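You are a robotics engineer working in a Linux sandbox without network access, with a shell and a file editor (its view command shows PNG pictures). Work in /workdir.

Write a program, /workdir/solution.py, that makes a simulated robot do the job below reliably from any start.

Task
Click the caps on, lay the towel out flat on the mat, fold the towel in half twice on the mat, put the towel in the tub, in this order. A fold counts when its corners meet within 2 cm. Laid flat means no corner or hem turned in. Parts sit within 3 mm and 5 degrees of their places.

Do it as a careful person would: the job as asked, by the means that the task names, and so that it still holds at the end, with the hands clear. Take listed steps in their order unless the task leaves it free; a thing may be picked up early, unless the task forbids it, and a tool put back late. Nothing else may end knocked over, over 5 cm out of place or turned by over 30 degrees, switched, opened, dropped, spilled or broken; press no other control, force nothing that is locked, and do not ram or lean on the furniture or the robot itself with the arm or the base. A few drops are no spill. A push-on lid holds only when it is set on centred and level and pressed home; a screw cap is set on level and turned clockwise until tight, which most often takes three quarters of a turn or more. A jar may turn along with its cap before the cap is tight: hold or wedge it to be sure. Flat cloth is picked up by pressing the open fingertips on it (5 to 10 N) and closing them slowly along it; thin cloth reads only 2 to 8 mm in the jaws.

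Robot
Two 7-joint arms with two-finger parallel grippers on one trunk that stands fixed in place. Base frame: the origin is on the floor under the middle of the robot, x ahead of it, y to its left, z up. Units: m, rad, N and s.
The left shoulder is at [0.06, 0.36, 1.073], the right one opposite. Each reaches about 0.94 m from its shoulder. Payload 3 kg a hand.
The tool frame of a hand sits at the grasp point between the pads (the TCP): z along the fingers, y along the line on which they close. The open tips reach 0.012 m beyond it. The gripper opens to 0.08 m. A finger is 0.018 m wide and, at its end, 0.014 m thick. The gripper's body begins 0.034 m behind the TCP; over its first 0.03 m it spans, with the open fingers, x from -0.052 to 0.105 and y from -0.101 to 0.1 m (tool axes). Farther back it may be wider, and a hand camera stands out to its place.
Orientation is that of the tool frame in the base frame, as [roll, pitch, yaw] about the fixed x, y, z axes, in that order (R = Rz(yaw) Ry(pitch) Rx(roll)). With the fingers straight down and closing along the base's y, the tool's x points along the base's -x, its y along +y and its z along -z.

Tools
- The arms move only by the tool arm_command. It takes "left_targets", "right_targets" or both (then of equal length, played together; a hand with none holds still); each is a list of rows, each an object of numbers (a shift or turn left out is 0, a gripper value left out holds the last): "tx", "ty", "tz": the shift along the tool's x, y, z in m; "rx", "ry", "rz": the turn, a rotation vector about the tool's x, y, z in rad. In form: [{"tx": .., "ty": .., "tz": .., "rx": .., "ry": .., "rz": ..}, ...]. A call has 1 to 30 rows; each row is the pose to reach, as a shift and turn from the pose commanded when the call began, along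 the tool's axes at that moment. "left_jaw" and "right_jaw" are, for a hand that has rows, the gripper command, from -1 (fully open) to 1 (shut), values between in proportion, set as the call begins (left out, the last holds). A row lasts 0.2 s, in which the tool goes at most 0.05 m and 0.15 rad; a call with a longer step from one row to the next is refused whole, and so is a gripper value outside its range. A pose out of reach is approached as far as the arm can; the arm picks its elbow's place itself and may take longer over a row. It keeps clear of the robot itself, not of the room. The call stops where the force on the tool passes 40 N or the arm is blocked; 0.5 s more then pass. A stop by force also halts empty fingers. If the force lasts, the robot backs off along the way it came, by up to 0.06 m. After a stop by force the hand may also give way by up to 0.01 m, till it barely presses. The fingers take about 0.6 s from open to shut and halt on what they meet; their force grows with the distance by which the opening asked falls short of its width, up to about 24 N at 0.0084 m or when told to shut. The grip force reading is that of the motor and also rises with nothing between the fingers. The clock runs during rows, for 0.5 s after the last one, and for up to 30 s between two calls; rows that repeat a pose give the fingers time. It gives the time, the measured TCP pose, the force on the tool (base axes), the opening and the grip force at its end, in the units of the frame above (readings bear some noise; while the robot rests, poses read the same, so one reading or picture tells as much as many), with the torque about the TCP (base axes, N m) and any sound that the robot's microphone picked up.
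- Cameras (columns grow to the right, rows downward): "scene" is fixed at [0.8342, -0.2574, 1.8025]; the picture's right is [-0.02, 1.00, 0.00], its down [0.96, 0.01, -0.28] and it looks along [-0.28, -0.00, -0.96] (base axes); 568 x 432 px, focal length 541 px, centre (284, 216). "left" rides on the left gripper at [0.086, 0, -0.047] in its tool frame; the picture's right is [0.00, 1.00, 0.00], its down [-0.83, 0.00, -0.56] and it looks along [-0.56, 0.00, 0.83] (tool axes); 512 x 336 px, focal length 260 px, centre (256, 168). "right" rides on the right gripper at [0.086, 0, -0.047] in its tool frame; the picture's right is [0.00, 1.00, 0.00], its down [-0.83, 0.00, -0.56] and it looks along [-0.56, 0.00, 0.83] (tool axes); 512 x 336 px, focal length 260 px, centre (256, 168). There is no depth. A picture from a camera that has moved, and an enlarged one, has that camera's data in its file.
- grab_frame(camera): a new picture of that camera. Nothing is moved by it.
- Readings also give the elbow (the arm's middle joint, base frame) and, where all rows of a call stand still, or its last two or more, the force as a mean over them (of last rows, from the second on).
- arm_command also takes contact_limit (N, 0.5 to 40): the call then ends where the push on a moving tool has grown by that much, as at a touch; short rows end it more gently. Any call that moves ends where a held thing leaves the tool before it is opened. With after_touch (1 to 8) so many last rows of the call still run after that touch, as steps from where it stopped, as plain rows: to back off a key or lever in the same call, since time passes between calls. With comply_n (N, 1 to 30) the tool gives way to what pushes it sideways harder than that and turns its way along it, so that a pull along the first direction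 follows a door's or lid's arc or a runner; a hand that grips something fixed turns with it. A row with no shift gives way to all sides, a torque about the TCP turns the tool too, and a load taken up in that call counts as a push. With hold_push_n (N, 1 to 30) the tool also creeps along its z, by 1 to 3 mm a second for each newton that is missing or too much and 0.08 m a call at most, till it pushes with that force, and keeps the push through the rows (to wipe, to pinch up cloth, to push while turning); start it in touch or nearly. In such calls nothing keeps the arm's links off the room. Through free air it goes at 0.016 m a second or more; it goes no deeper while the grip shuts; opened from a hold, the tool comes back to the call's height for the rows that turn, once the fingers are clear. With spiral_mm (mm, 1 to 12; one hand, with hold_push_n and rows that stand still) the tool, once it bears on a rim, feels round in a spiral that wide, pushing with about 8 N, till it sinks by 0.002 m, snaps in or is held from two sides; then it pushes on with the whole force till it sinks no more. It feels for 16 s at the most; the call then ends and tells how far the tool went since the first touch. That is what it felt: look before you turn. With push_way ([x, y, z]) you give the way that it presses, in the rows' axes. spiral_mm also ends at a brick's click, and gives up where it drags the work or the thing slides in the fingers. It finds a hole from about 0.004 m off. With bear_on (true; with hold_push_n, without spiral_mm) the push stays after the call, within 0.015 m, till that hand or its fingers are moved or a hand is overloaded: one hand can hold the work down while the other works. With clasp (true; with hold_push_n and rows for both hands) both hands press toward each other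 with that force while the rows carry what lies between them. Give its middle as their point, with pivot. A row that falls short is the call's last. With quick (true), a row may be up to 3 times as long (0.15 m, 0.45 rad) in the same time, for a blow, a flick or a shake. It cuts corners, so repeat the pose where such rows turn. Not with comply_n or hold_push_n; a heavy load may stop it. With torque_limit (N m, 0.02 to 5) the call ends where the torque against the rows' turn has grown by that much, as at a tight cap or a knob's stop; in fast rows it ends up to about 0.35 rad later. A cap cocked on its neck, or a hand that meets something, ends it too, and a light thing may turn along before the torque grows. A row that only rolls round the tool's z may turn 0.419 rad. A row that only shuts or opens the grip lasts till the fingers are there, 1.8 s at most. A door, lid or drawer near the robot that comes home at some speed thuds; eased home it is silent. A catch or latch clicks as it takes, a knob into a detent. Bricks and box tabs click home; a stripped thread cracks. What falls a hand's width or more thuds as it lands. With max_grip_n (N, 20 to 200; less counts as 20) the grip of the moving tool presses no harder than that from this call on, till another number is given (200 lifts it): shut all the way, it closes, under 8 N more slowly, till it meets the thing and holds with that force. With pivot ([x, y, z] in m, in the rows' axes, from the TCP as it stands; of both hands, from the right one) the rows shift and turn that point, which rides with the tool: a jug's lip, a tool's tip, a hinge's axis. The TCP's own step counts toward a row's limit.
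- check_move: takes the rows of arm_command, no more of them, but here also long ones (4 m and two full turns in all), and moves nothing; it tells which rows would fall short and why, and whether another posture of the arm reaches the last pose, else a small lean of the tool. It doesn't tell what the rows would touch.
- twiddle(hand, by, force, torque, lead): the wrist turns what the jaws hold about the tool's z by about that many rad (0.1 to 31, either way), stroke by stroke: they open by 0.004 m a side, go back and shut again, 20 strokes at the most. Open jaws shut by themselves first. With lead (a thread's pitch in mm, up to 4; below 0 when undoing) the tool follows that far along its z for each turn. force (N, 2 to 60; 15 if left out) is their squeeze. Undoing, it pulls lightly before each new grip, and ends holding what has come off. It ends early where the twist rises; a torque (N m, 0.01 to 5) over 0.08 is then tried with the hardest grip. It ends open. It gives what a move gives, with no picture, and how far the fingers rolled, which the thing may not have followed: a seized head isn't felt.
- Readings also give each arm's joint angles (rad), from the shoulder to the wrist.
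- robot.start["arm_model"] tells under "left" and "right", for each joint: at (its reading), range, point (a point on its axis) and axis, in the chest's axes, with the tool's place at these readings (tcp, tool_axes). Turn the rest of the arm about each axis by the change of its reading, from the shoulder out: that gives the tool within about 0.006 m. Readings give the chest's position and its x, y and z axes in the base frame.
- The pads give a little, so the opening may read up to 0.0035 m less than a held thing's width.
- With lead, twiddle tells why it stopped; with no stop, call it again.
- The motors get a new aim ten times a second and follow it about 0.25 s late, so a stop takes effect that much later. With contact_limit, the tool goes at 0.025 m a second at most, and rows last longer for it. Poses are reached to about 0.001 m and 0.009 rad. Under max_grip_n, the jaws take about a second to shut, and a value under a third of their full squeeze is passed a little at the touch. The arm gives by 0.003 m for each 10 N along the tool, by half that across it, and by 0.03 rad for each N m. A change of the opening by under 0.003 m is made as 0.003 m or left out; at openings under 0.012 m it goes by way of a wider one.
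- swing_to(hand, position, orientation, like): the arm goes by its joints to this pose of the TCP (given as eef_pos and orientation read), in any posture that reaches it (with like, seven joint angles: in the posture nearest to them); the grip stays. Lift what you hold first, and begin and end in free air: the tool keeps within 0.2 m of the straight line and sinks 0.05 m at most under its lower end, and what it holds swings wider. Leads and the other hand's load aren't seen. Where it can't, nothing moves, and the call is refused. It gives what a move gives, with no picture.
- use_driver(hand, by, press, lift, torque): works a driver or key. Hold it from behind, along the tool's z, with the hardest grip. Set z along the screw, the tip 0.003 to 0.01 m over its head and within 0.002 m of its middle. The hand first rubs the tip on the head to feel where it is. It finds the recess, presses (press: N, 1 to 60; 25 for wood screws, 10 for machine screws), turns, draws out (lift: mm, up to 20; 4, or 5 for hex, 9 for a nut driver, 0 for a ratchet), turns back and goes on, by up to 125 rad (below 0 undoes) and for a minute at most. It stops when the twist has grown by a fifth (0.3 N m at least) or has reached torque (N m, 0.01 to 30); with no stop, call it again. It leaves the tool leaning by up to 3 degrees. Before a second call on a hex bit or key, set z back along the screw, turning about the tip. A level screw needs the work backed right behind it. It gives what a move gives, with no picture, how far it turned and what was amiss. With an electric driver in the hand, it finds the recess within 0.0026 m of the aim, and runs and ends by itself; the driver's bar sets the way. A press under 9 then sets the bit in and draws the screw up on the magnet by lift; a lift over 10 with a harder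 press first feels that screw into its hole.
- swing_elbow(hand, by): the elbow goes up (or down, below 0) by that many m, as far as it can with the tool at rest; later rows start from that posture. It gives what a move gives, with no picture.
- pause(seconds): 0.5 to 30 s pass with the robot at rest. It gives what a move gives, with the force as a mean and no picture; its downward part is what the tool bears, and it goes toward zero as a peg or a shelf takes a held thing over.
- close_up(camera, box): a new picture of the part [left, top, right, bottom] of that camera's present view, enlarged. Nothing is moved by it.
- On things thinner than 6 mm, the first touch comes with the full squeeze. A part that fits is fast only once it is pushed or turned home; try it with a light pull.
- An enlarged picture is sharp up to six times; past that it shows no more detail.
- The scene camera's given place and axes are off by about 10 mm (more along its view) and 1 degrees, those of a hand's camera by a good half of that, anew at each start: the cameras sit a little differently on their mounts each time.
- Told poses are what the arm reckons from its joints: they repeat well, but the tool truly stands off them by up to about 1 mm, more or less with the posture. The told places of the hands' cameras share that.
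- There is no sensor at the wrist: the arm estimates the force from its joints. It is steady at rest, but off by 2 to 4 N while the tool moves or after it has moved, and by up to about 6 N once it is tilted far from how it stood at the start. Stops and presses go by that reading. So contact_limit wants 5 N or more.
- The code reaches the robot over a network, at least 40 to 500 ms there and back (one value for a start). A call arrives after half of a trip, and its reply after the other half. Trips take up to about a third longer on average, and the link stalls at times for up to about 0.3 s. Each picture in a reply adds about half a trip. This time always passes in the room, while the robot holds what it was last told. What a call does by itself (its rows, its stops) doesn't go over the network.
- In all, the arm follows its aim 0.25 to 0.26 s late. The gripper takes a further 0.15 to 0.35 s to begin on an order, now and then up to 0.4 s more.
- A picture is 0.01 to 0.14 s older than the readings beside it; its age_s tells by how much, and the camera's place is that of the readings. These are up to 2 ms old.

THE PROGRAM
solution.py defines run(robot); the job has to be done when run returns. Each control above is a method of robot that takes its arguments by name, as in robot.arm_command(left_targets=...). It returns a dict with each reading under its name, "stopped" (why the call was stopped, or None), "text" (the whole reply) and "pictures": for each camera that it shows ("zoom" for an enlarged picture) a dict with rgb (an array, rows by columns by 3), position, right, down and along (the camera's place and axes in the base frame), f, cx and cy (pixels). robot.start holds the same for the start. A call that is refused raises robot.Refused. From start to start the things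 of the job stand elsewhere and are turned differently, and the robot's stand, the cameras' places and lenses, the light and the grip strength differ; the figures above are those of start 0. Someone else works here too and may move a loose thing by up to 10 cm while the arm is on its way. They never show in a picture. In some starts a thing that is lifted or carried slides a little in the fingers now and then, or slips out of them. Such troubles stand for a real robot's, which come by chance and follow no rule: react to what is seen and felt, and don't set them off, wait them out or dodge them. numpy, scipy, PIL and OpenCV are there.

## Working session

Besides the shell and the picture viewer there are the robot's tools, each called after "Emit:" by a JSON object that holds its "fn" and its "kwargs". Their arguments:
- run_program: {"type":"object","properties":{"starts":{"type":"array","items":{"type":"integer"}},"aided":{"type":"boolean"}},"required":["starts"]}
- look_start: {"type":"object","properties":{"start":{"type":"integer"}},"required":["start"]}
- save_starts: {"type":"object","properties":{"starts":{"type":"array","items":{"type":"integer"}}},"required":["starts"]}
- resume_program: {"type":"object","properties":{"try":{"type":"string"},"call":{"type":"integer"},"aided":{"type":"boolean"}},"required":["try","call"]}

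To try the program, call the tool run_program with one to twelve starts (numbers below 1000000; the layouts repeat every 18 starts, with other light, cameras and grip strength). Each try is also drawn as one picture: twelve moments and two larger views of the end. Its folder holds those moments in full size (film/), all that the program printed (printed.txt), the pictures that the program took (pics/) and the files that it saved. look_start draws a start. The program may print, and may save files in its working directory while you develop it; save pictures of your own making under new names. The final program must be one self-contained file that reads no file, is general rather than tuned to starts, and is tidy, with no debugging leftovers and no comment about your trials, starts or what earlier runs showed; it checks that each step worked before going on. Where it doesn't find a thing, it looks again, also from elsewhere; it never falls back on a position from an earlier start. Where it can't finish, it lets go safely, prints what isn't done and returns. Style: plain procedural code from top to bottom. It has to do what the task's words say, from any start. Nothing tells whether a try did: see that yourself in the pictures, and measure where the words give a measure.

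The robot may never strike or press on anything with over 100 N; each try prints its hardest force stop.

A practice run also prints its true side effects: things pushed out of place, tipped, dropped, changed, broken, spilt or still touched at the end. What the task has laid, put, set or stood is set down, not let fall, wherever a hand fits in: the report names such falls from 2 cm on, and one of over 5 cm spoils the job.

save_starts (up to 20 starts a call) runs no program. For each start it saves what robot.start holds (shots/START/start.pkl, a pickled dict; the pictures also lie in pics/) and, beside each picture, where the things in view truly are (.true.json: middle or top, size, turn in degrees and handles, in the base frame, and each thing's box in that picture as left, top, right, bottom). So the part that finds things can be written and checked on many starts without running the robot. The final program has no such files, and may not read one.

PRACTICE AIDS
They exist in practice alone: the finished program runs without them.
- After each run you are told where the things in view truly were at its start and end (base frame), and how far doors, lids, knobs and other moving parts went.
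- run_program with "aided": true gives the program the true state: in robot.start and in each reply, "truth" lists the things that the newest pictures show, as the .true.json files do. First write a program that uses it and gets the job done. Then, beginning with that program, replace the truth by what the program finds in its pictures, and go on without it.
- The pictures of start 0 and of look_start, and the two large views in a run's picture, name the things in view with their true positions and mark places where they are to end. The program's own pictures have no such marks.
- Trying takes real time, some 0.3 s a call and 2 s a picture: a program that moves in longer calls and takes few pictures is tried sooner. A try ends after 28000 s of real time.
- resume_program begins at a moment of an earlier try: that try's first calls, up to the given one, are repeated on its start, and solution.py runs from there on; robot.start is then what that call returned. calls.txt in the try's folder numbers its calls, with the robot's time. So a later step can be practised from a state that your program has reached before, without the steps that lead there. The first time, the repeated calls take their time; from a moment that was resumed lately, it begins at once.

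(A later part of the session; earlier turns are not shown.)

```bash
cd /workdir && sed -n 1,420p src/c_cloth.py
```

```text
# ---------------------------------------------------------------- seeing the towel and the tub

CELL = 0.001
TUB_RIM = 0.79
TUB = np.array([[-0.1, 0.1, -0.1, -0.094, TUB_RIM], [-0.1, 0.1, 0.094, 0.1, TUB_RIM],
                [-0.1, -0.094, -0.1, 0.1, TUB_RIM], [0.094, 0.1, -0.1, 0.1, TUB_RIM]])


def red(view):
    """Where a picture shows the red of the towel."""
    r, g, b = channels(view)
    return (r - g > 0.28 * r + 4) & (g - b < 0.3 * (r - b) + 4)


def unhidden(view):
    """The pixels of a picture taken just now that no arm hides."""
    free = np.ones(view.rgb.shape[:2], np.uint8)
    for side in SIDES:
        centres, radii = arm_balls(side, joints_of(side)[None], opening(side))
        own = slice(-6, None) if side == view.camera else slice(None)
        for centre, radius in zip(centres[0, own], radii[own]):
            depth = (centre - view.eye) @ view.axes[:, 2]
            if depth > radius + 0.01:
                size = view.f * (radius * 1.3 + (0.003 if side == view.camera else 0.012)) / depth
                cv2.circle(free, np.int32(project(view, centre)), int(size), 0, -1)
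    return free


def bench_map(view, mask, z=MAT_TOP + 0.002):
    """A mask laid onto the bench: 1 where it holds, -1 where it does not, 0 where the bench is not seen."""
    plane = from_above(view, np.float32(mask * 2.0 - 1) * unhidden(view), W.mat + [-0.3, -0.3], (0.62, 0.86), z, CELL)
    return np.sign(plane)


def towel_in(maps):
    """The towel's outline (anticlockwise) in maps of the bench, and whether all of it was seen."""
    cloth = np.uint8((np.max(maps, 0) > 0) & (np.min(maps, 0) >= 0))
    cloth[515:, :220] = 0       # the filter bell is red as well
    found = contours_of(cv2.morphologyEx(cloth, cv2.MORPH_OPEN, np.ones((3, 3))), 3000)
    if not found:
        return None, False
    unseen = cv2.dilate(np.uint8(~np.any(maps, 0)), np.ones((7, 7)))
    ring = np.vstack([found[0], found[0][:1]])[:, ::-1] * CELL
    way = np.r_[0, np.cumsum(np.linalg.norm(np.diff(ring, axis=0), axis=1))]
    ring = np.stack([np.interp(np.arange(0, way[-1], CELL), way, column) for column in ring.T], 1)
    if cv2.contourArea(np.float32(ring), True) < 0:
        ring = ring[::-1]
    return W.mat + [-0.3, -0.3] + ring, not unseen[found[0][:, 1], found[0][:, 0]].any()


def corners_of(outline):
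    """The points of an outline, each with its way inward and how much it is like a flat corner (0 to 1)."""
    count = len(outline)
    ahead, behind = (np.roll(outline, way * 22, 0) - outline for way in (-1, 1))
    angles = np.arctan2(ahead[:, 0] * behind[:, 1] - ahead[:, 1] * behind[:, 0], (ahead * behind).sum(1)) % (2 * np.pi)
    corners = []
    for i in np.argsort(angles)[:np.sum(angles < 2.72)]:
        if all(abs(wrap(i - corner.index, count)) > 24 for corner in corners):
            (p, a, first), (q, b, second) = (line_through(outline[(i + way * np.arange(8, 45)) % count]) for way in (1, -1))
            blunt = np.hypot((outline[i] - p) @ left_of(a), (outline[i] - q) @ left_of(b))
            flaws = np.array([a @ b / 0.2, max(first, second) / 0.0028, blunt / 0.007])
            square = np.exp(-flaws @ flaws)
            inward = unit(a + b) if square > 0.2 else unit(ahead[i] + behind[i])
            corners.append(SimpleNamespace(index=i, xy=outline[i], inward=inward, angle=angles[i], square=square))
    return corners


def line_through(points):
    """The middle and the direction of a run of points, and how far they stray from that line."""
    middle = points.mean(0)
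    along = np.linalg.svd(points - middle, full_matrices=False)[2][0]
    return middle, along * np.sign(along @ (points[-1] - points[0])), abs((points - middle) @ left_of(along)).max()


def frame_of(outline):
    """The four points where the straight sides of a roughly oblong outline would meet, anticlockwise."""
    box = cv2.boxPoints(cv2.minAreaRect(np.float32(outline))).astype(float)
    box = box[np.argsort([heading(point - box.mean(0)) for point in box])]
    for reach in (0.02, 0.005):
        lines = []
        for a, b in zip(box, np.roll(box, -1, 0)):
            part = (outline - a) @ (b - a) / ((b - a) @ (b - a))
            near = (abs(part - 0.5) < 0.36) & (abs((outline - a) @ left_of(unit(b - a))) < reach)
            lines.append(line_through(outline[near] if near.sum() > 20 else np.array([a, b]))[:2])
        box = np.array([p + a * ((q - p) @ left_of(b)) / (a @ left_of(b)) for (p, a), (q, b) in zip(lines[-1:] + lines, lines)])
    return box


def area_of(outline):
    return cv2.contourArea(np.float32(outline))


def towel_view(side):
    """A new picture of a hand's camera, and its map of the towel."""
    view = look(side)
    W.view = view
    return bench_map(view, red(view))


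def see_towel():
    """Look at the towel from two places or more, beginning where it was left; returns its outline."""
    maps = []
    for turn in range(8):
        held = holds_cloth("left")
        side = "left" if W.towel[1] > W.mat[1] + 0.25 and not held else "right"
        aim = np.clip(W.towel + [0.02, 0.08 * (-1) ** turn], W.mat - [0.2, 0.15], W.mat + [0.15, 0.03 if held else 0.36])
        park(OTHER[side])
        travel(side, looking(side, aim, 0.0, 0.40 + 0.02 * (turn // 2), 0.3), 0.08)
        maps.append(towel_view(side))
        outline, whole = towel_in(maps)
        if outline is None:
            W.towel, maps = W.mat + [(0.1, 0.35), (0.0, 0.0), (-0.1, 0.3)][turn % 3], []
            continue
        W.towel = (outline.min(0) + outline.max(0)) / 2
        if held or len(maps) > (1 if whole else 3):
            return outline
    raise Unfinished("the towel was not found")


def tub_in(view):
    """The tub's middle and turn, from the outline that its rim and its base make in a picture, or None."""
    r, g, b = channels(view)
    for pixels in contours_of((b - r > 0.25 * b + 4) & (b - g > 0.12 * b), 2000):
        levels = np.stack([on_plane(view, pixels[::3], z) for z in (TUB_RIM, TABLE)])

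        def misfit(x):
            return abs((levels - x[:2]) @ np.array([toward(x[2]), left_of(toward(x[2]))]).T).max(2).min(0) - 0.1

        middle, _, degrees = cv2.minAreaRect(np.float32(levels[0]))
        fit = least_squares(misfit, [*middle, np.radians(degrees)], loss="cauchy", f_scale=0.003)
        if np.mean(abs(fit.fun) < 0.005) > 0.6:
            return fit.x[:2], wrap(fit.x[2], np.pi / 2)
    return None


def see_tub():
    """Look for the tub, first from where the left hand parks; returns how far it has moved."""
    for aim in (None, (-0.1, 0.35), (0.1, 0.35), (-0.1, 0.15)):
        if aim:
            travel("left", looking("left", W.mat + aim, -np.pi / 2, 0.45, 0.5))
        else:
            park("left")
        tub = tub_in(look("left"))
        if tub:
            before, W.things["tub"] = W.things.get("tub", tub)[0], (*tub, TUB)
            say('tub', tub[0] - W.mat, tub[1], [np.array(t['centre'][:2]) - W.mat for t in thing('tub') if 'centre' in t])
            park("left")
            return np.linalg.norm(tub[0] - before)
    raise Unfinished("the tub was not found")


# ---------------------------------------------------------------- handling cloth

TOWEL_SIDE = 0.29
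DIAGONAL = 0.415
TOUCH = MAT_TOP + TIP + 0.0015  # height of the TCP with the fingertips on one layer of cloth
BITE = 0.017                    # how far from a corner's tip the fingers take it


def middle_yaw(side, xy):
    """The turn of the hand at a place that leaves the wrist as far to go either way."""
    return heading(xy - SHOULDER[side][:2]) + 0.78 * INWARD[side]


def in_yaw_range(side, xy, yaw):
    """The same turn of the hand, as the angle that the wrist can make at a place."""
    return middle_yaw(side, xy) + wrap(yaw - middle_yaw(side, xy))


def holding_pose(side, xy, z, yaw, lean=(0.0, 0.0)):
    """A pose for a hand with cloth in it, turned and leaned as the arm needs to get there."""
    yaw = np.clip(yaw, middle_yaw(side, xy) - 2.45, middle_yaw(side, xy) + 2.45)
    return within_reach(side, pose_at(xy, z, yaw, lean))


def low_poses(side, xy, closing, turns, gap, shifts=((0.0, 0.0),), rise=0.0):
    """Poses with the fingertips on the cloth that close about along a direction and have room to shift, the best first."""
    poses, costs = [], []
    for turn, half, lean in itertools.product(turns, (0.5, -0.5), (0.0, 0.1, -0.1, 0.2, -0.2, 0.4, -0.4, 0.6, -0.6, -0.8)):
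        yaw = in_yaw_range(side, xy, heading(closing) + turn + half * np.pi)
        poses.append(pose_at(xy - 0.004 * lean * toward(yaw), TOUCH + rise + 0.005 * abs(lean), yaw, lean * toward(yaw)))
        costs.append(0.012 * abs(turn) + 0.008 * abs(lean) + 0.001 * abs(yaw - middle_yaw(side, xy)))
    space = np.min([room(side, poses + pose_at(shift, 0), gap) for shift in shifts], 0)
    best = []
    for i in np.argsort(costs - np.minimum(space, 0.006)):
        if space[i] > 0.001 and all(abs(poses[i][3] - pose[3]) > 0.1 for pose in best):
            best.append(poses[i])
    return best


def grips_at(side, corner, bite=BITE):
    """Ways to pinch a corner, the best first: a sharp one across its tip, any from its tip inward."""
    xy, grips = corner.xy + bite * corner.inward, []
    if corner.angle < 1.95:
        gap = min(0.08, 2 * (bite + 0.009) * np.tan(max(corner.angle, 1.4) / 2) + 0.01)
        grips += [SimpleNamespace(pose=pose, gap=gap, across=True, corner=corner)
                  for pose in low_poses(side, xy, left_of(corner.inward), (0.0, 0.2, -0.2, 0.4, -0.4), gap)]
    if not grips or corner.square < 0.2:
        grips += [SimpleNamespace(pose=pose, gap=2 * bite + 0.012, across=False, corner=corner)
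                  for pose in low_poses(side, xy, corner.inward, (0.0, 0.35, -0.35, 0.7, -0.7), 2 * bite + 0.012)]
    return grips


def top_grips(side, corner):
    """Ways to pinch only the uppermost layer near a corner, the best first."""
    poses = low_poses(side, corner.xy + 0.06 * corner.inward, corner.inward, (0.0, 0.8, -0.8, 1.57), 0.04, rise=0.006)
    return [SimpleNamespace(pose=pose, gap=0.04, across=False, corner=corner) for pose in poses]


def hem_grips(side, xy, along):
    """Ways to pinch up a ridge across a hem, the best first."""
    return [SimpleNamespace(pose=pose, gap=0.056, corner=None) for pose in low_poses(side, xy, along, (0.0,), 0.056)]


def touch_down(poses, force):
    """Lower the fingertips until they bear on what lies at poses ({side: pose}), and press with about that force."""
    for side, pose in poses.items():
        for limit in (5, 8):
            move({side: raised(pose, -0.008)}, step=0.003, contact_limit=limit)
            if pose_of(side)[2] < pose[2] + 0.0025:
                break
    move({side: raised(pose_of(side), -0.0003 * force) for side in poses})


def bear_down(poses, depth=0.0015):
    """Lower the fingertips a little below poses ({side: pose}); the arm's give makes the force."""
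    move({side: raised(pose, 0.006) for side, pose in poses.items()}, step=0.01)
    move({side: raised(pose, -depth) for side, pose in poses.items()}, step=0.004)


def set_jaws(sides, gap, rows=2, **options):
    """Bring the fingers to an opening; a stop by force halts them, so they are told again."""
    for _ in range(3):
        if not stand(sides, rows, gap, **options)["stopped"]:
            break


def pinch_ridges(grips):
    """With the hands above their grips ({side: grip}), pinch up the flat cloth; tells whether all of them hold it."""
    for depth in (0.0015, 0.003, 0.0045):
        empty = {side: grip for side, grip in grips.items() if not holds_cloth(side)}
        if empty:
            move({side: raised(grip.pose, 0.02) for side, grip in empty.items()}, gaps={side: grip.gap for side, grip in empty.items()}, rest=2)
            bear_down({side: grip.pose for side, grip in empty.items()}, depth)
            set_jaws(empty, 0.0, max_grip_n=20)
            for side in empty: show('ridge %.1f' % (1000 * depth), side)
    return all(map(holds_cloth, grips))


def pinch(side, grip, tuck=0.0):
    """Press the open fingertips down at a corner or a hem and close them; tells whether they hold cloth."""
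    corner = grip.corner
    travel(side, grip.pose, grip.gap, 0.86, tuck, 0.05)
    if corner is None:
        return pinch_ridges({side: grip})
    for deeper in (0.0, 0.004, 0.008):
        outline, _ = towel_in([towel_view(side)])
        if outline is None or np.linalg.norm(outline - corner.xy, axis=1).min() > 0.03:
            return False
        shifts = [seen.xy - corner.xy for seen in corners_of(outline) if seen.inward @ corner.inward > 0.7]
        shift = min([shift for shift in shifts if np.linalg.norm(shift) < 0.025] or [np.zeros(2)], key=np.linalg.norm)
        aims = grip.pose + np.outer([1.0, 0.6, 0.3, 0.0], [*(shift + deeper * corner.inward), 0, 0, 0, 0])
        aim = aims[np.argmax(room(side, aims, grip.gap, tuck=tuck) > -0.002)]
        move({side: raised(aim, 0.012)}, gaps={side: grip.gap + 2.5 * deeper})
        if grip.across and deeper < 0.008:
            touch_down({side: aim}, 0)
            set_jaws([side], 0.0, 3, max_grip_n=20)
        else:
            touch_down({side: aim}, 6)
            stand([side], 3, 0.0, hold_push_n=7, push_way=(-measured(side)[1][2]).tolist(), max_grip_n=20)
        show('pinch %s %s %d lean%.1f' % ('X' if grip.across else 'R', (shift * 1000).round(), deeper * 1000, np.linalg.norm(aim[4:])), side)
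        if opening(side) > 0.004:
            stand([side], 3, 0.0)
        if holds_cloth(side):
            grip.pose, W.twist[side] = aim, heading(corner.inward) - aim[3]
            move({side: raised(aim, 0.006)})
            return True
        move({side: raised(grip.pose, 0.05)}, gaps={side: grip.gap})
    return False


def let_go(*sides):
    set_jaws(sides, 0.04)
    move({side: raised(pose_of(side), 0.04) for side in sides}, step=0.03)


def plan_hands(options, styles, ways_of):
    """One of each hand's grips, the elbows' tucks and the first style for which the arms have room, or None."""
    choices, resting = [], {side: joints_of(side) for side in SIDES}
    ranks = sorted(itertools.product(*(range(len(grips)) for grips in options.values())), key=sum)
    for choice, tucks in itertools.product(ranks, ({"left": 0.0, "right": 0.0}, {"left": 0.0, "right": 0.12})):
        grips = {side: options[side][i] for side, i in zip(options, choice)}
        starts = {side: posture(side, grip.pose, tucks[side])[0][0] for side, grip in grips.items()}
        if room_between({**resting, **starts})[0] > 0.005:
            choices.append((grips, tucks, starts))
        if len(choices) == 8:
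            break
    for style in styles:
        for grips, tucks, starts in choices:
            if way_room(ways_of(grips, style), starts) > 0.001:
                return grips, tucks, style
    return None


def go_above(grips, tucks):
    """Take the hands to just above their grips ({side: grip}), the left one first."""
    park("right")
    for side in SIDES:
        travel(side, grips[side].pose, grips[side].gap, 0.85, tucks[side], 0.035)


def presses_at(side, xy, shift, across=None):
    """Ways to press on the cloth and shift it: with the fingers shut, or a little open across a line."""
    turns = (0.0, 0.4, -0.4, 0.8, -0.8, 1.2, -1.2, 1.57) if across is None else (0.0, 0.2, -0.2, 0.4, -0.4)
    return [SimpleNamespace(pose=pose, gap=0.0 if across is None else 0.016, shift=pose_at(shift, 0.0))
            for pose in low_poses(side, xy, (0.0, 1.0) if across is None else left_of(across), turns, 0.04, [(0.0, 0.0), shift])]


def stroke(options, depth):
    """Press with both hands, spread the fingers that are open and shift them; tells whether the hands could."""
    plan = plan_hands(options, [None], lambda grips, _: {side: [grip.pose, grip.pose + grip.shift] for side, grip in grips.items()})
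    if plan is None:
        say('NO STROKE', [len(o) for o in options.values()])
        return False
    grips, tucks, _ = plan
    go_above(grips, tucks)
    bear_down({side: grip.pose for side, grip in grips.items()}, depth)
    if any(grip.gap for grip in grips.values()):
        set_jaws([side for side in SIDES if grips[side].gap], 0.04, max_grip_n=20)
    move({side: pose_of(side) + grips[side].shift for side in SIDES}, step=0.004)
    say('stroke', *['%s y%.1f l%.1f g%d s%d F%s' % (side[0], g.pose[3], np.linalg.norm(g.pose[4:]), 1000 * g.gap, 1000 * np.linalg.norm(g.shift), np.round(W.now[side + '_contact_force'])) for side, g in grips.items()])
    move({side: raised(pose_of(side), 0.05) for side in SIDES})
    return True


def carry(ways, **options):
    """Move hands that hold the towel; if that fails, put down what they still hold. Tells whether it worked."""
    stopped = move(ways, **options)
    if not stopped and all(map(holds_cloth, ways)):
        return True
    say('CARRY FAILED', stopped)
    for z in (None, 0.79):
        move({side: within_reach(side, pose_at(W.mat + [-0.05, 0.03 - 0.11 * INWARD[side]], z or max(pose_of(side)[2], 0.86),
                                               pose_of(side)[3])) for side in ways})
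    let_go(*ways)
    return False


def laying(first, last, length):
    """Points (xy, z, part of the way) on which a hand draws cloth that hangs by a length out on the bench."""
    return [(first + gone * (last - first), TOUCH + 0.008 + left * length, 1 - left)
            for gone, left in ((0.0, 1.0), (0.38, 0.7), (0.64, 0.35), (0.88, 0.05), (1.0, 0.0))]


# ---------------------------------------------------------------- spreading the towel

def lane():
    """How far to the left of the mat's middle the towel lies clear of the manifold and within the left hand's reach."""
    middle, yaw, _ = W.things["manifold"]
    edge = middle[1] + 0.075 * abs(np.sin(yaw)) + 0.02 * abs(np.cos(yaw))
    beyond = np.linalg.norm(W.mat + [0.13, 0.145] - SHOULDER["left"][:2]) - 0.85
    return float(np.clip(max(edge + 0.008 + TOWEL_SIDE / 2 - W.mat[1], beyond), 0.0, 0.033))


def one_hand_way(side, grip, first, last):
    """From a grip up till the towel hangs over `first` (to the fifth pose), and down onto the bench toward `last`."""
    pose, turn = grip.pose, wrap(heading(last - first) - heading(-grip.corner.inward))
    yaw = in_yaw_range(side, last, pose[3] + turn)
    steps = [(pose[:2] + 0.03 * unit(W.towel - pose[:2]), 0.82, pose[3]), (W.towel, 1.0, (pose[3] + yaw) / 2),
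             (W.towel, 1.16, yaw), (first, 1.16, yaw)] + [(xy, z, yaw) for xy, z, _ in laying(first, last, 0.38)]
    return [pose] + [holding_pose(side, *step) for step in steps]


def hang_by_one(corners, grips_of=grips_at):
    """Hang the towel from the first corner that can be had and draw it out; the left hand keeps its hold."""
    lines = W.mat + [((-0.14, -0.09), (0.12, 0.27)), ((-0.12, -0.02), (0.13, 0.33)), ((-0.02, -0.03), (0.12, 0.38)),
                     ((0.12, 0.28), (-0.14, -0.07))]
    for corner, side in itertools.product(corners, SIDES):
        park(OTHER[side])
        grips = sorted(grips_of(side, corner)[:6], key=lambda grip: np.cos(grip.pose[3] - heading(corner.inward)) < 0)
        for line, grip in itertools.product(lines, grips):
            way = one_hand_way(side, grip, *line)
            if way_room({side: way}, {side: posture(side, grip.pose)[0][0]}) > 0.001:
                snap('one', W.view, None, [corner.xy])
                if pinch(side, grip) and carry({side: way[1:5]}, rest=3) and carry({side: way[5:]}, step=0.035):
                    W.towel = line.mean(0)
                    if side == "right" or line[1, 1] < line[0, 1]:
                        let_go(side)
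                return
    raise Unfinished("no part of the towel is within reach")


def two_hand_ways(grips, style, span=None):
    """From two grips up till the towel hangs between the hands (to the fifth pose), and down onto the mat."""
    left, right = (grips[side].pose[:2] for side in SIDES)
    angle, middle, ways = wrap(heading(left - right) - np.pi / 2), (left + right) / 2, {}
    first, last = (W.mat + [x, style.y] for x in style.x)
    top, span = TOUCH + style.length + 0.04, span or np.linalg.norm(left - right) + style.slack
    for side, grip in grips.items():
        out, squared = -INWARD[side], grip.pose[3] - angle
        hanging = squared + wrap(np.pi / 2 - squared, np.pi)
        hung, turn = hanging, style.back * (squared - hanging)
        if style.turned:        # a hem hangs straight where the corner's tip points the way that it is drawn
            twist = heading(grip.corner.inward) - grip.pose[3]
            hung += wrap(heading(first - last) - twist + wrap(twist, np.pi / 2) - hanging)
            turn = INWARD[side] * np.sign(first[0] - last[0]) * np.pi / 4
        steps = [(middle, 0.81, 0.0, 0), *((middle + part * (W.mat + [0.0, style.y] - middle), z, part, 1)
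                                           for part, z in ((0.33, 0.95), (0.67, top), (1.0, top + 0.01)))]
        steps = [(xy + out * (np.linalg.norm(left - right) / 2 - style.slack) * toward(np.pi / 2 + angle * (1 - part)), z,
                  grip.pose[3] + part * (hanging - grip.pose[3]), (0, -out * style.lean * leaning))
                 for xy, z, part, leaning in steps]
        steps += [(xy + [0, out * span / 2], z, hung + part ** 3 * turn, (0, -out * style.lean * (1 - part)))
                  for xy, z, part in [(first, top, 0.0)] + laying(first, last, style.length)]
        ways[side] = [grip.pose] + [holding_pose(side, *step) for step in steps]
    return ways


def doubling_styles():
```

```bash
cd /workdir && sed -n 420,600p src/c_cloth.py
```

```text
def doubling_styles():
    """Ways to draw the towel onto the mat when it hangs doubled."""
    return [SimpleNamespace(x=x, y=y, lean=lean, turned=False, back=0, length=0.2, slack=0.0)
            for x, y in (((-0.1, 0.14), 0.08), ((-0.12, 0.11), 0.07), ((-0.12, 0.12), 0.1), ((-0.12, 0.11), 0.05))
            for lean in (0.0, 0.45)]


def hem_styles(trails_near):
    """Ways to draw the towel onto the mat when it hangs by a hem, first those that keep the same face up."""
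    away, back = [(-0.2, 0.12), (-0.17, 0.125)], [(0.18, -0.138), (0.16, -0.15), (0.13, -0.165)]
    same, flipped = (away, back) if trails_near else (back, away)
    return [SimpleNamespace(x=x, y=lane(), lean=lean, turned=turned, back=back, length=0.265, slack=0.01)
            for xs, turned, back in ((same, True, 1), (same, False, 1), (flipped, False, -1)) for x in xs for lean in (0.0, 0.45)]


def apart(poses):
    return np.linalg.norm(poses["left"][:3] - poses["right"][:3])


def stretch():
    """Draw the hands apart until the hem between them is taut."""
    for limit in (5, 6, 7):
        here = {side: pose_of(side) for side in SIDES}
        if apart(here) < 0.273:
            more = (0.3 - apart(here)) * unit(here["left"][:2] - here["right"][:2])
            move({side: here[side] - [*(INWARD[side] * more / 2), 0, 0, 0, 0] for side in SIDES}, step=0.004, contact_limit=limit)


def hem_pairs(outline, corners):
    """Pairs of corners (for the left and the right hand) at the ends of a hem, the best first."""
    pairs = []
    for a, b in itertools.product([held_corner(outline)] if holds_cloth("left") else corners, corners):
        span, angle = np.linalg.norm(a.xy - b.xy), abs(wrap(heading(a.xy - b.xy) - np.pi / 2))
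        off = (outline - b.xy) @ left_of(unit(a.xy - b.xy))
        bulge, blunt = min(off.max(), -off.min()), max(a.angle, 1.7) + max(b.angle, 1.7) - 3.4
        if 0.24 < span < 0.315 and bulge < 0.03 and blunt < 0.9 and angle < 2.0:
            merit = a.square + b.square - 12 * abs(span - 0.285) - 30 * bulge - blunt - 0.4 * angle
            pairs.append(SimpleNamespace(left=a, right=b, merit=merit, trails_near=off.mean() > 0))
    return sorted(pairs, key=lambda pair: -pair.merit)


def held_corner(outline):
    held = pose_of("left")[:2]
    inward = unit(outline.mean(0) - held)
    return SimpleNamespace(xy=held - BITE * inward, inward=inward, angle=1.0, square=0.5)


def beside_corner(outline, corner):
    """Grips for the right hand on the hems beside a corner: hung from there, the two layers do not end alike."""
    grips = []
    for way in (1, -1):
        middle, along, stray = line_through(outline[(corner.index + way * np.arange(10, 100)) % len(outline)])
        if stray < 0.005:
            grips += hem_grips("right", middle + 0.02 * along + 0.02 * way * left_of(along), along)
    return grips


def hang_by_two(options, styles, taut):
    """Hang the towel from one of each hand's grips and draw it down onto the mat; tells whether the hands could try."""
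    if holds_cloth("left"):
        pose = pose_of("left")
        options["left"] = [SimpleNamespace(pose=pose, corner=SimpleNamespace(inward=toward(pose[3] + W.twist["left"])))]
    plan = plan_hands(options, styles, two_hand_ways)
    say('pair', [len(o) for o in options.values()], plan and ([g.pose[3] for g in plan[0].values()], plan[1]['right'], plan[2]))
    if plan is None:
        return False
    grips, tucks, style = plan
    snap('two', W.view, None, [g.pose[:2] for g in grips.values()])
    park("right")
    if not ((holds_cloth("left") or pinch("left", grips["left"])) and pinch("right", grips["right"], tucks["right"])):
        return True
    W.towel = W.mat + [0.0, style.y]
    if not carry({side: way[1:5] for side, way in two_hand_ways(grips, style).items()}):
        return True
    if taut:
        stretch()
    span, options = apart({side: pose_of(side) for side in SIDES}) - 0.002, []
    say('hang %.3f' % span)
    for style in [style] + styles:
        ways = {side: [pose_of(side)] + way[5:] for side, way in two_hand_ways(grips, style, span).items()}
        options.append((min(way_room(ways, {side: joints_of(side) for side in SIDES}), 0.001), ways))
        if options[-1][0] == 0.001:
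            break
    space, ways = max(options, key=lambda option: option[0])
    if space < 0.001 or len(options) > 1: say('lay', space, style)
    if carry({side: way[1] for side, way in ways.items()}, rest=3) and carry({side: way[2:] for side, way in ways.items()}, step=0.03):
        let_go(*(SIDES if taut else ["right"]))
    return True


def hang_by_hem(pair):
    options = {"left": [] if holds_cloth("left") else grips_at("left", pair.left), "right": grips_at("right", pair.right)}
    return hang_by_two(options, hem_styles(pair.trails_near), True)


def named(frame):
    """The corners of an oblong, as {side: (near, far)}."""
    near_right, far_right, far_left, near_left = np.roll(frame, -np.argmin(frame.sum(1)), 0)
    return {"left": np.array([near_left, far_left]), "right": np.array([near_right, far_right])}


def draw_apart(outline, left, right):
    """Flatten the two corners of a diagonal between spreading fingertips and draw them apart until it is taut."""
    line, options = unit(left - right), {}
    slack = max(DIAGONAL - np.linalg.norm(left - right), 0.0) / 2 + 0.002
    centring = np.clip((W.mat + [-0.01, lane()] - (left + right) / 2) @ line, -slack, slack) * line
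    for side, corner, out in (("left", left, line), ("right", right, -line)):
        tip, shift = outline[np.argmin(np.linalg.norm(outline - corner - 0.03 * out, axis=1))], centring + slack * out
        options[side] = presses_at(side, tip - 0.036 * out, shift, line) + presses_at(side, tip - 0.05 * out, shift)
    return stroke(options, 0.0015)


def flatness(outline):
    """An outline's corners and area, and how far its sides, corners and hems are from those of the flat towel."""
    ends = named(frame_of(outline))
    frame = np.stack([ends[side] for side in SIDES])
    sides = np.concatenate([np.linalg.norm(np.diff(frame, axis=axis), axis=-1).ravel() for axis in (0, 1)])
    ring = np.float32(frame.reshape(4, 2)[[0, 1, 3, 2]])
    say('SEEN %.3f' % (area_of(outline) / TOWEL_SIDE ** 2), (sides * 1000).round(), (np.linalg.norm(outline - frame[:, :, None], axis=-1).min(-1).ravel() * 1000).round(), 'bow %.1f' % (1000 * max(abs(cv2.pointPolygonTest(ring, point, True)) for point in outline[::4].tolist())))
    return SimpleNamespace(frame=frame, cover=area_of(outline) / TOWEL_SIDE ** 2, sides=abs(sides - TOWEL_SIDE - 0.003).max(),
                           corners=np.linalg.norm(outline - frame[:, :, None], axis=-1).min(-1).max(),
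                           hems=max(abs(cv2.pointPolygonTest(ring, point, True)) for point in outline[::4].tolist()))


def smooth_out(outline):
    """Draw the diagonals of a spread towel taut in turn while that helps; returns its outline and whether it lies flat."""
    covers, k = [], None
    while True:
        seen = flatness(outline)
        frame, covers = seen.frame, covers + [seen.cover]
        if seen.cover < 0.9 or seen.sides > 0.04 or seen.corners > 0.016 or abs(frame - W.mat).max() > 0.195:
            return outline, False
        snap('flat', W.view, outline, frame.reshape(-1, 2))
        if len(covers) > 2 and seen.cover > 0.99 and seen.sides < 0.011 and seen.corners < 0.008 and seen.hems < 0.01:
            return outline, abs(frame - W.mat).max() < 0.185
        k = int(np.argmin(np.linalg.norm(frame[0] - frame[1, ::-1], axis=1))) if k is None else 1 - k
        stalled = len(covers) > 6 or (len(covers) > 3 and covers[-1] < covers[-3] + 0.012)
        if stalled or not draw_apart(outline, frame[0, k], frame[1, 1 - k]):
            return outline, False
        outline = see_towel()


def spread_towel():
    """Lay the towel out flat on the mat; returns its corners."""
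    last = None
    for _ in range(W.rounds):
        outline = see_towel()
        if not holds_cloth("left"):
            outline, flat = smooth_out(outline)
            if flat:
                own('FLAT')
                return named(frame_of(outline))
        corners, held = corners_of(outline), pose_of("left")[:2]
        tail = max(corners, key=lambda corner: np.linalg.norm(corner.xy - held))
        kite = np.linalg.norm(tail.xy - held) > 0.35 and tail.square > 0.1
        if (last == "aslant" or area_of(outline) > 0.62 * TOWEL_SIDE ** 2) and any(map(hang_by_hem, hem_pairs(outline, corners)[:3])):
            last = last if holds_cloth("left") else "hem"
        elif not holds_cloth("left"):
            start = W.mat + [0.12, 0.3] if last in ("one", "tips") else W.towel
            hang_by_one(sorted(corners, key=lambda corner: 0.2 * abs(corner.angle - 1.57) - corner.square - 4 * np.linalg.norm(corner.xy - start)))
            last = "one"
        elif kite and hang_by_two({"right": beside_corner(outline, tail)}, doubling_styles(), False):
            last = "aslant"
        else:
            snap('letgo', W.view, outline)
            if last == "one" and hang_by_two({"right": grips_at("right", tail)}, doubling_styles(), False):
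                last = "tips"
            let_go("left")
        say('did', last)
    raise Unfinished("the towel does not lie flat")


def shake_out():
    """Undo folds: hang the towel from its uppermost layer, near the corner where the hems lie."""
    outline = see_towel()
    if area_of(outline) < 0.62 * TOWEL_SIDE ** 2:
        hang_by_one(sorted(corners_of(outline), key=lambda corner: corner.xy.sum()), top_grips)
        if holds_cloth("left"):
            let_go("left")
```

```bash
cd /workdir && cat src/d_fold.py
```

```text
# ---------------------------------------------------------------- folding

LEAN = 0.34                     # hands that work close together lean toward each other by this much
DRAG = 0.175                    # how far the hands go to draw the doubled towel out on the mat
STRIP_X = -0.08                 # where, from the mat's middle, both hands have room to work on the doubled towel


def see_folded():
    """The outline of the folded towel, seen from straight above."""
    park("left")
    poses = np.array([looking("right", W.towel - [0.03, 0.0], yaw, 0.32, 0.05) for yaw in (np.pi, 0.0)])
    travel("right", poses[np.argmax(room("right", poses, 0.08) > 0.02)], 0.08)
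    outline, whole = towel_in([towel_view("right")])
    return outline if whole else see_towel()


def size_of(outline):
    """The short and the long side of the smallest oblong round an outline, and the part of it that is filled."""
    short, long = sorted(cv2.minAreaRect(np.float32(outline))[1])
    return short, long, area_of(outline) / (short * long)


def lay_crease(ways, onward, layers, stroke_by):
    """Hang the pinched towel (at the fourth pose), lay it down, tip the crease over and smooth the upper half toward it."""
    if not (carry({side: way[1:4] for side, way in ways.items()}, step=0.025, rest=2) and not meet('hung')
            and carry({side: way[4:] for side, way in ways.items()}, step=0.02)):
        return False
    meet('laid')
    set_jaws(SIDES, 0.03, max_grip_n=200)
    ends = {side: way[-1] for side, way in ways.items()}
    move({side: end + [pose_at(0.035 * onward, 0.0), pose_at(0.035 * onward, 0.02), pose_at(-0.03 * onward, 0.02)]
          for side, end in ends.items()}, step=0.015)
    meet('tipped')
    presses = {side: end + pose_at(-0.03 * onward, 0.0015 * (layers - 1) - 0.008) for side, end in ends.items()}
    bear_down(presses, 0.001); show('smooth', 'left'); show('smooth', 'right')
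    move({side: press + pose_at(stroke_by * onward, -0.001) for side, press in presses.items()}, step=0.004)
    move({side: raised(pose_of(side), 0.06) for side in SIDES}, step=0.02)
    return True


def first_fold_ways(grips, last):
    """From grips on both side hems up till the halves hang together (at the fourth pose), and down away from the robot."""
    left, right = (grips[side].pose[:2] for side in SIDES)
    middle, half, angle = (left + right) / 2, np.linalg.norm(left - right) / 2, wrap(heading(left - right) - np.pi / 2)
    first = last - [DRAG, 0.0]
    steps = [(middle, TOUCH + 0.06, 0), (middle, TOUCH + 0.13, 0), (first, TOUCH + 0.165, 1)]
    steps += [(xy, z, 1) for xy, z, _ in laying(first, last, 0.145)]
    return {side: [grip.pose] + [holding_pose(side, xy - INWARD[side] * half * toward(np.pi / 2 + angle * (1 - part)),
                                              z + grip.pose[2] - TOUCH, grip.pose[3] - part * angle, (1 - part) * grip.pose[4:])
                                 for xy, z, part in steps]
            for side, grip in grips.items()}


def strip_places():
    """Places where the hands can end the first fold with the towel clear of the manifold."""
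    middle, yaw, boxes = W.things["manifold"]
    turn = Rotation.from_rotvec([0, 0, yaw]).as_matrix()
    for spare, x, y in itertools.product((0.004, -0.02), STRIP_X + np.array([0.06, 0.08, 0.1]), (0.0, 0.016, 0.031)):
        edge = np.linspace([x - DRAG, y - 0.146, TABLE], [x + 0.02, y - 0.146, TABLE], 20) + [*(W.mat - middle), 0]
        if box_gap(edge @ turn, np.zeros(20), boxes) > spare:
            yield W.mat + [x, y]


def first_fold(ends):
    """Lift the towel by the middle of its side hems and lay it down doubled; tells whether the hands did so."""
    options = {side: hem_grips(side, (near + far) / 2 + 0.02 * INWARD[side] * left_of(along), along)
               for side, (near, far) in ends.items() for along in [unit(far - near)]}
    plan = plan_hands(options, strip_places(), first_fold_ways)
    say('fold plan', [len(o) for o in options.values()], plan and ([g.pose[3:] for g in plan[0].values()], plan[1]['right'], plan[2] - W.mat))
    if plan is None:
        return False
    grips, tucks, last = plan
    go_above(grips, tucks)
    if not pinch_ridges(grips):
        let_go(*SIDES)
        return False
    W.towel = last - [0.06, 0.0]
    return lay_crease(first_fold_ways(grips, last), toward(0.0), 2, W.stroke1)


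def abreast(steps):
    """Ways of the hands, leaning toward each other, for steps of middle, height, span and the left one's bearing."""
    return {side: np.array([within_reach(side, pose_at(xy, z + 0.002, in_yaw_range(side, xy, heading(inward)), LEAN * inward))
                            for middle, z, span, angle in steps
                            for inward in [INWARD[side] * toward(angle)] for xy in [middle - inward * span / 2]])
            for side in SIDES}


def roomiest(choices):
    """The first of several pairs of ways on which the arms have room, or else the roomiest, and the elbows' tucks for it."""
    tried = []
    for ways in choices:
        for tucks in ((-0.06, -0.06), (0.0, 0.0), (0.0, -0.1), (-0.1, 0.0)):
            tucks = dict(zip(SIDES, tucks))
            tried.append((way_room(ways, {side: posture(side, ways[side][0], tucks[side])[0][0] for side in SIDES}), ways, tucks))
            if tried[-1][0] > 0.002:
                say('room', len(tried), tried[-1][0])
                return ways, tucks
    say('NO ROOM', max(t[0] for t in tried))
    return max(tried, key=lambda choice: choice[0])[1:]


def second_fold_ways(near, far):
    """Ways from grips on the middle of the strip's hems and of its crease up (to the fourth pose), and down to the left."""
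    span, angle = np.linalg.norm(near - far), heading(far - near) + np.pi
    for y, x in itertools.product((0.1, 0.07, 0.04, 0.0), STRIP_X + np.array([0.0, 0.02, 0.04])):
        first, last = W.mat + [x, max(y - DRAG, -0.1)], W.mat + [x, y]
        steps = [((near + far) / 2, TOUCH + z, span, angle) for z in (0.0, 0.06, 0.13)] + [(first, TOUCH + 0.165, span, np.pi)]
        yield abreast(steps + [(xy, z, span, np.pi) for xy, z, _ in laying(first, last, 0.145)])


def hems_in(view, xy, ahead):
    """Where the lower hem lies, along a line through a point, and how far it sticks out from under the upper one."""
    along, found = np.arange(-0.025, 0.04, 0.00025), []
    for aside in np.linspace(-0.028, 0.028, 9):
        pixels = project(view, np.c_[xy + aside * left_of(ahead) + np.outer(along, ahead), np.full(len(along), MAT_TOP + 0.002)])
        is_red, light = (cv2.remap(np.float32(image), np.float32(pixels[None]), None, cv2.INTER_LINEAR)[0]
                         for image in (red(view), channels(view)[1]))
        first = np.argmax(np.convolve(is_red, np.ones(8) / 8)[7:] > 0.9)
        dark = light[first:] < 0.7 * np.median(light[first:])
        bands = np.flatnonzero(dark[1:] & ~dark[:-1])
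        found.append((along[first], 0.00025 * min([band for band in bands if band > 12], default=0)))
    lower, bare = np.median(found, 0)
    return xy + lower * ahead, bare


def bare_lower_hem(hem, ahead, overhang):
    """Push the middle of the upper hem back till the fingertips can bear on the lower one; returns where to pinch."""
    pose = pose_at(hem, TOUCH + 0.002, heading(ahead), LEAN * ahead)
    park("right")
    travel("left", pose, 0.056, 0.85, -0.06, 0.035)
    for attempt in range(4):
        view = close_look("left", [[*(hem + (x, y)), MAT_TOP] for x in (-0.04, 0.04) for y in (-0.04, 0.04)], 2)
        lower, bare = hems_in(view, hem, ahead); hem_dump(view); say('hems', (lower - hem) @ ahead, bare, overhang); meet('hems')
        if bare > 0.0065 or attempt == 3:
            return lower + max(0.006, bare - 0.004) * ahead
        press = pose + pose_at(lower - hem + (bare + 0.035) * ahead, 0.0)
        push = pose_at((0.011 - bare + (0.0 if bare or attempt else overhang)) * ahead, 0.0)
        move({"left": raised(press, 0.02)})
        bear_down({"left": press}, 0.0005)
        move({"left": pose_of("left") + push}, step=0.004)
        move({"left": [raised(press + push, 0.02), raised(pose, 0.035)]}, step=0.03)


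def second_fold():
    """Pinch both layers of the strip across its middle and lay it down doubled again; tells whether the hands did so."""
    outline = see_folded()
    short, long, filled = size_of(outline)
    snap('strip', W.view, outline); say('STRIP', short, long, filled); meet('FOLD1'); dump('strip', outline)
    if not (0.135 < short < W.wide and 0.275 < long < 0.315 and filled > 0.9):
        return False
    ends = named(frame_of(outline))
    middle, ahead = np.mean([*ends.values()], (0, 1)), -left_of(unit(ends["left"].mean(0) - ends["right"].mean(0)))
    across = (outline - middle)[abs((outline - middle) @ left_of(ahead)) < 0.04] @ ahead
    hem, crease = np.median(across[across < 0]), np.median(across[across > 0])
    near = bare_lower_hem(middle + hem * ahead, ahead, np.clip(2 * (crease - hem - 0.145), 0.0, 0.012))
    ways, tucks = roomiest(second_fold_ways(near, middle + (crease - 0.005) * ahead))
    grips = {side: SimpleNamespace(pose=way[0], gap=0.056) for side, way in ways.items()}
    go_above(grips, tucks)
    if not pinch_ridges(grips):
        let_go(*SIDES)
        return False
    W.towel = (ways["left"][-1, :2] + ways["right"][-1, :2]) / 2 - [0.0, 0.06]
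    return lay_crease(ways, toward(np.pi / 2), 4, W.stroke2)


# ---------------------------------------------------------------- into the tub

def tub_ways(middle, span, angle):
    """Ways from grips on the hems up and over the tub (to the sixth pose), and down into it toward the robot."""
    tub, yaw, _ = W.things["tub"]
    back, ahead, end = toward(angle - np.pi / 2), toward(yaw), yaw + np.pi / 2
    first, last = tub + W.tubfirst * ahead, tub - W.tublast * ahead
    for z, x in itertools.product((0.2, 0.23), (0.0, 0.04, -0.04)):
        steps = [(middle + by * back, TOUCH + up, span, angle) for by, up in ((0.0, 0.0), (0.01, 0.04), (0.05, 0.12))]
        steps += [(xy, TOUCH + z, span, angle + part * (end - angle))
                  for xy, part in ((middle + 0.06 * back, 0.15), ((middle + tub) / 2 + [x + 0.05, 0.0], 0.55), (tub + 0.05 * ahead, 1.0))]
        steps += [(first, TOUCH + 0.15, span, end)] + [(xy, z + 0.012, span, end) for xy, z, _ in laying(first, last, 0.11)]
        yield abreast(steps)


def gather_hems(ways, tucks, outward):
    """Set one finger of each hand on the folded towel and turn its hems up against it with the other."""
    S, tilt, z, mode = W.scoop
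    poses = {side: way[0] + pose_at(S / 2 * outward, z, 0.0, -tilt * outward) for side, way in ways.items()}
    go_above({side: SimpleNamespace(pose=pose, gap=S) for side, pose in poses.items()}, tucks)
    bear_down(poses, 0.0); show('down', 'left'); show('down', 'right'); peek('down', 'right', poses['right'][:2], 0.05)
    for part in np.arange(1, mode + 1) / mode:
        move({side: pose - pose_at(part * S / 2 * outward, 0.0) for side, pose in poses.items()}, step=0.004,
             gaps=dict.fromkeys(SIDES, (1 - part) * S), max_grip_n=200 if part < 1 else 20)
    set_jaws(SIDES, 0.0, max_grip_n=20); show('scooped', 'left'); show('scooped', 'right'); peek('scooped', 'right', poses['right'][:2], 0.05); meet('scooped')
    return all(map(holds_cloth, SIDES))


def put_in_tub(outline):
    """Take the folded towel by both ends of its near hems and lay it into the tub; tells whether the hands did so."""
    ends = named(frame_of(outline))
    left, right = ends["left"][0], ends["right"][0]
    along = unit(left - right)
    outward = left_of(along)
    edge = np.percentile((outline - right) @ outward, 97)
    left, right = left - 0.016 * along, right + 0.022 * along
    grip = (left + right) / 2 + (edge + 0.004 - W.scoop[0]) * outward, np.linalg.norm(left - right), heading(along)
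    see_tub()
    ways, tucks = roomiest(tub_ways(*grip))
    if not gather_hems(ways, tucks, outward):
        let_go(*SIDES)
        return False
    if not carry({side: way[1:6] for side, way in ways.items()}, step=0.025, rest=2):
        return False
    peek('over', 'right', W.things['tub'][0], 0.2); meet('over')
    W.towel = W.things["tub"][0]
    if not carry({side: way[6:] for side, way in ways.items()}, step=0.015):
        return False
    meet('in')
    set_jaws(SIDES, 0.026, max_grip_n=200)
    tip = 0.012 * toward(W.things["tub"][1] + np.pi)
    move({side: pose_of(side) + [pose_at(tip, 0.002), pose_at(tip, 0.09)] for side in SIDES}, step=0.015)
    return True


def see_in_tub():
    """The outline of the towel in the tub, seen from straight above, or None."""
    park("right")
    poses = np.array([looking("left", W.things["tub"][0], yaw, 0.34, 0.0) for yaw in (-np.pi, -np.pi / 2, 0.0)])
    travel("left", poses[np.argmax(room("left", poses, 0.08) > 0.02)], 0.08)
    view = look("left"); W.view = view
    return towel_in([bench_map(view, red(view), TABLE + 0.007)])[0]
```

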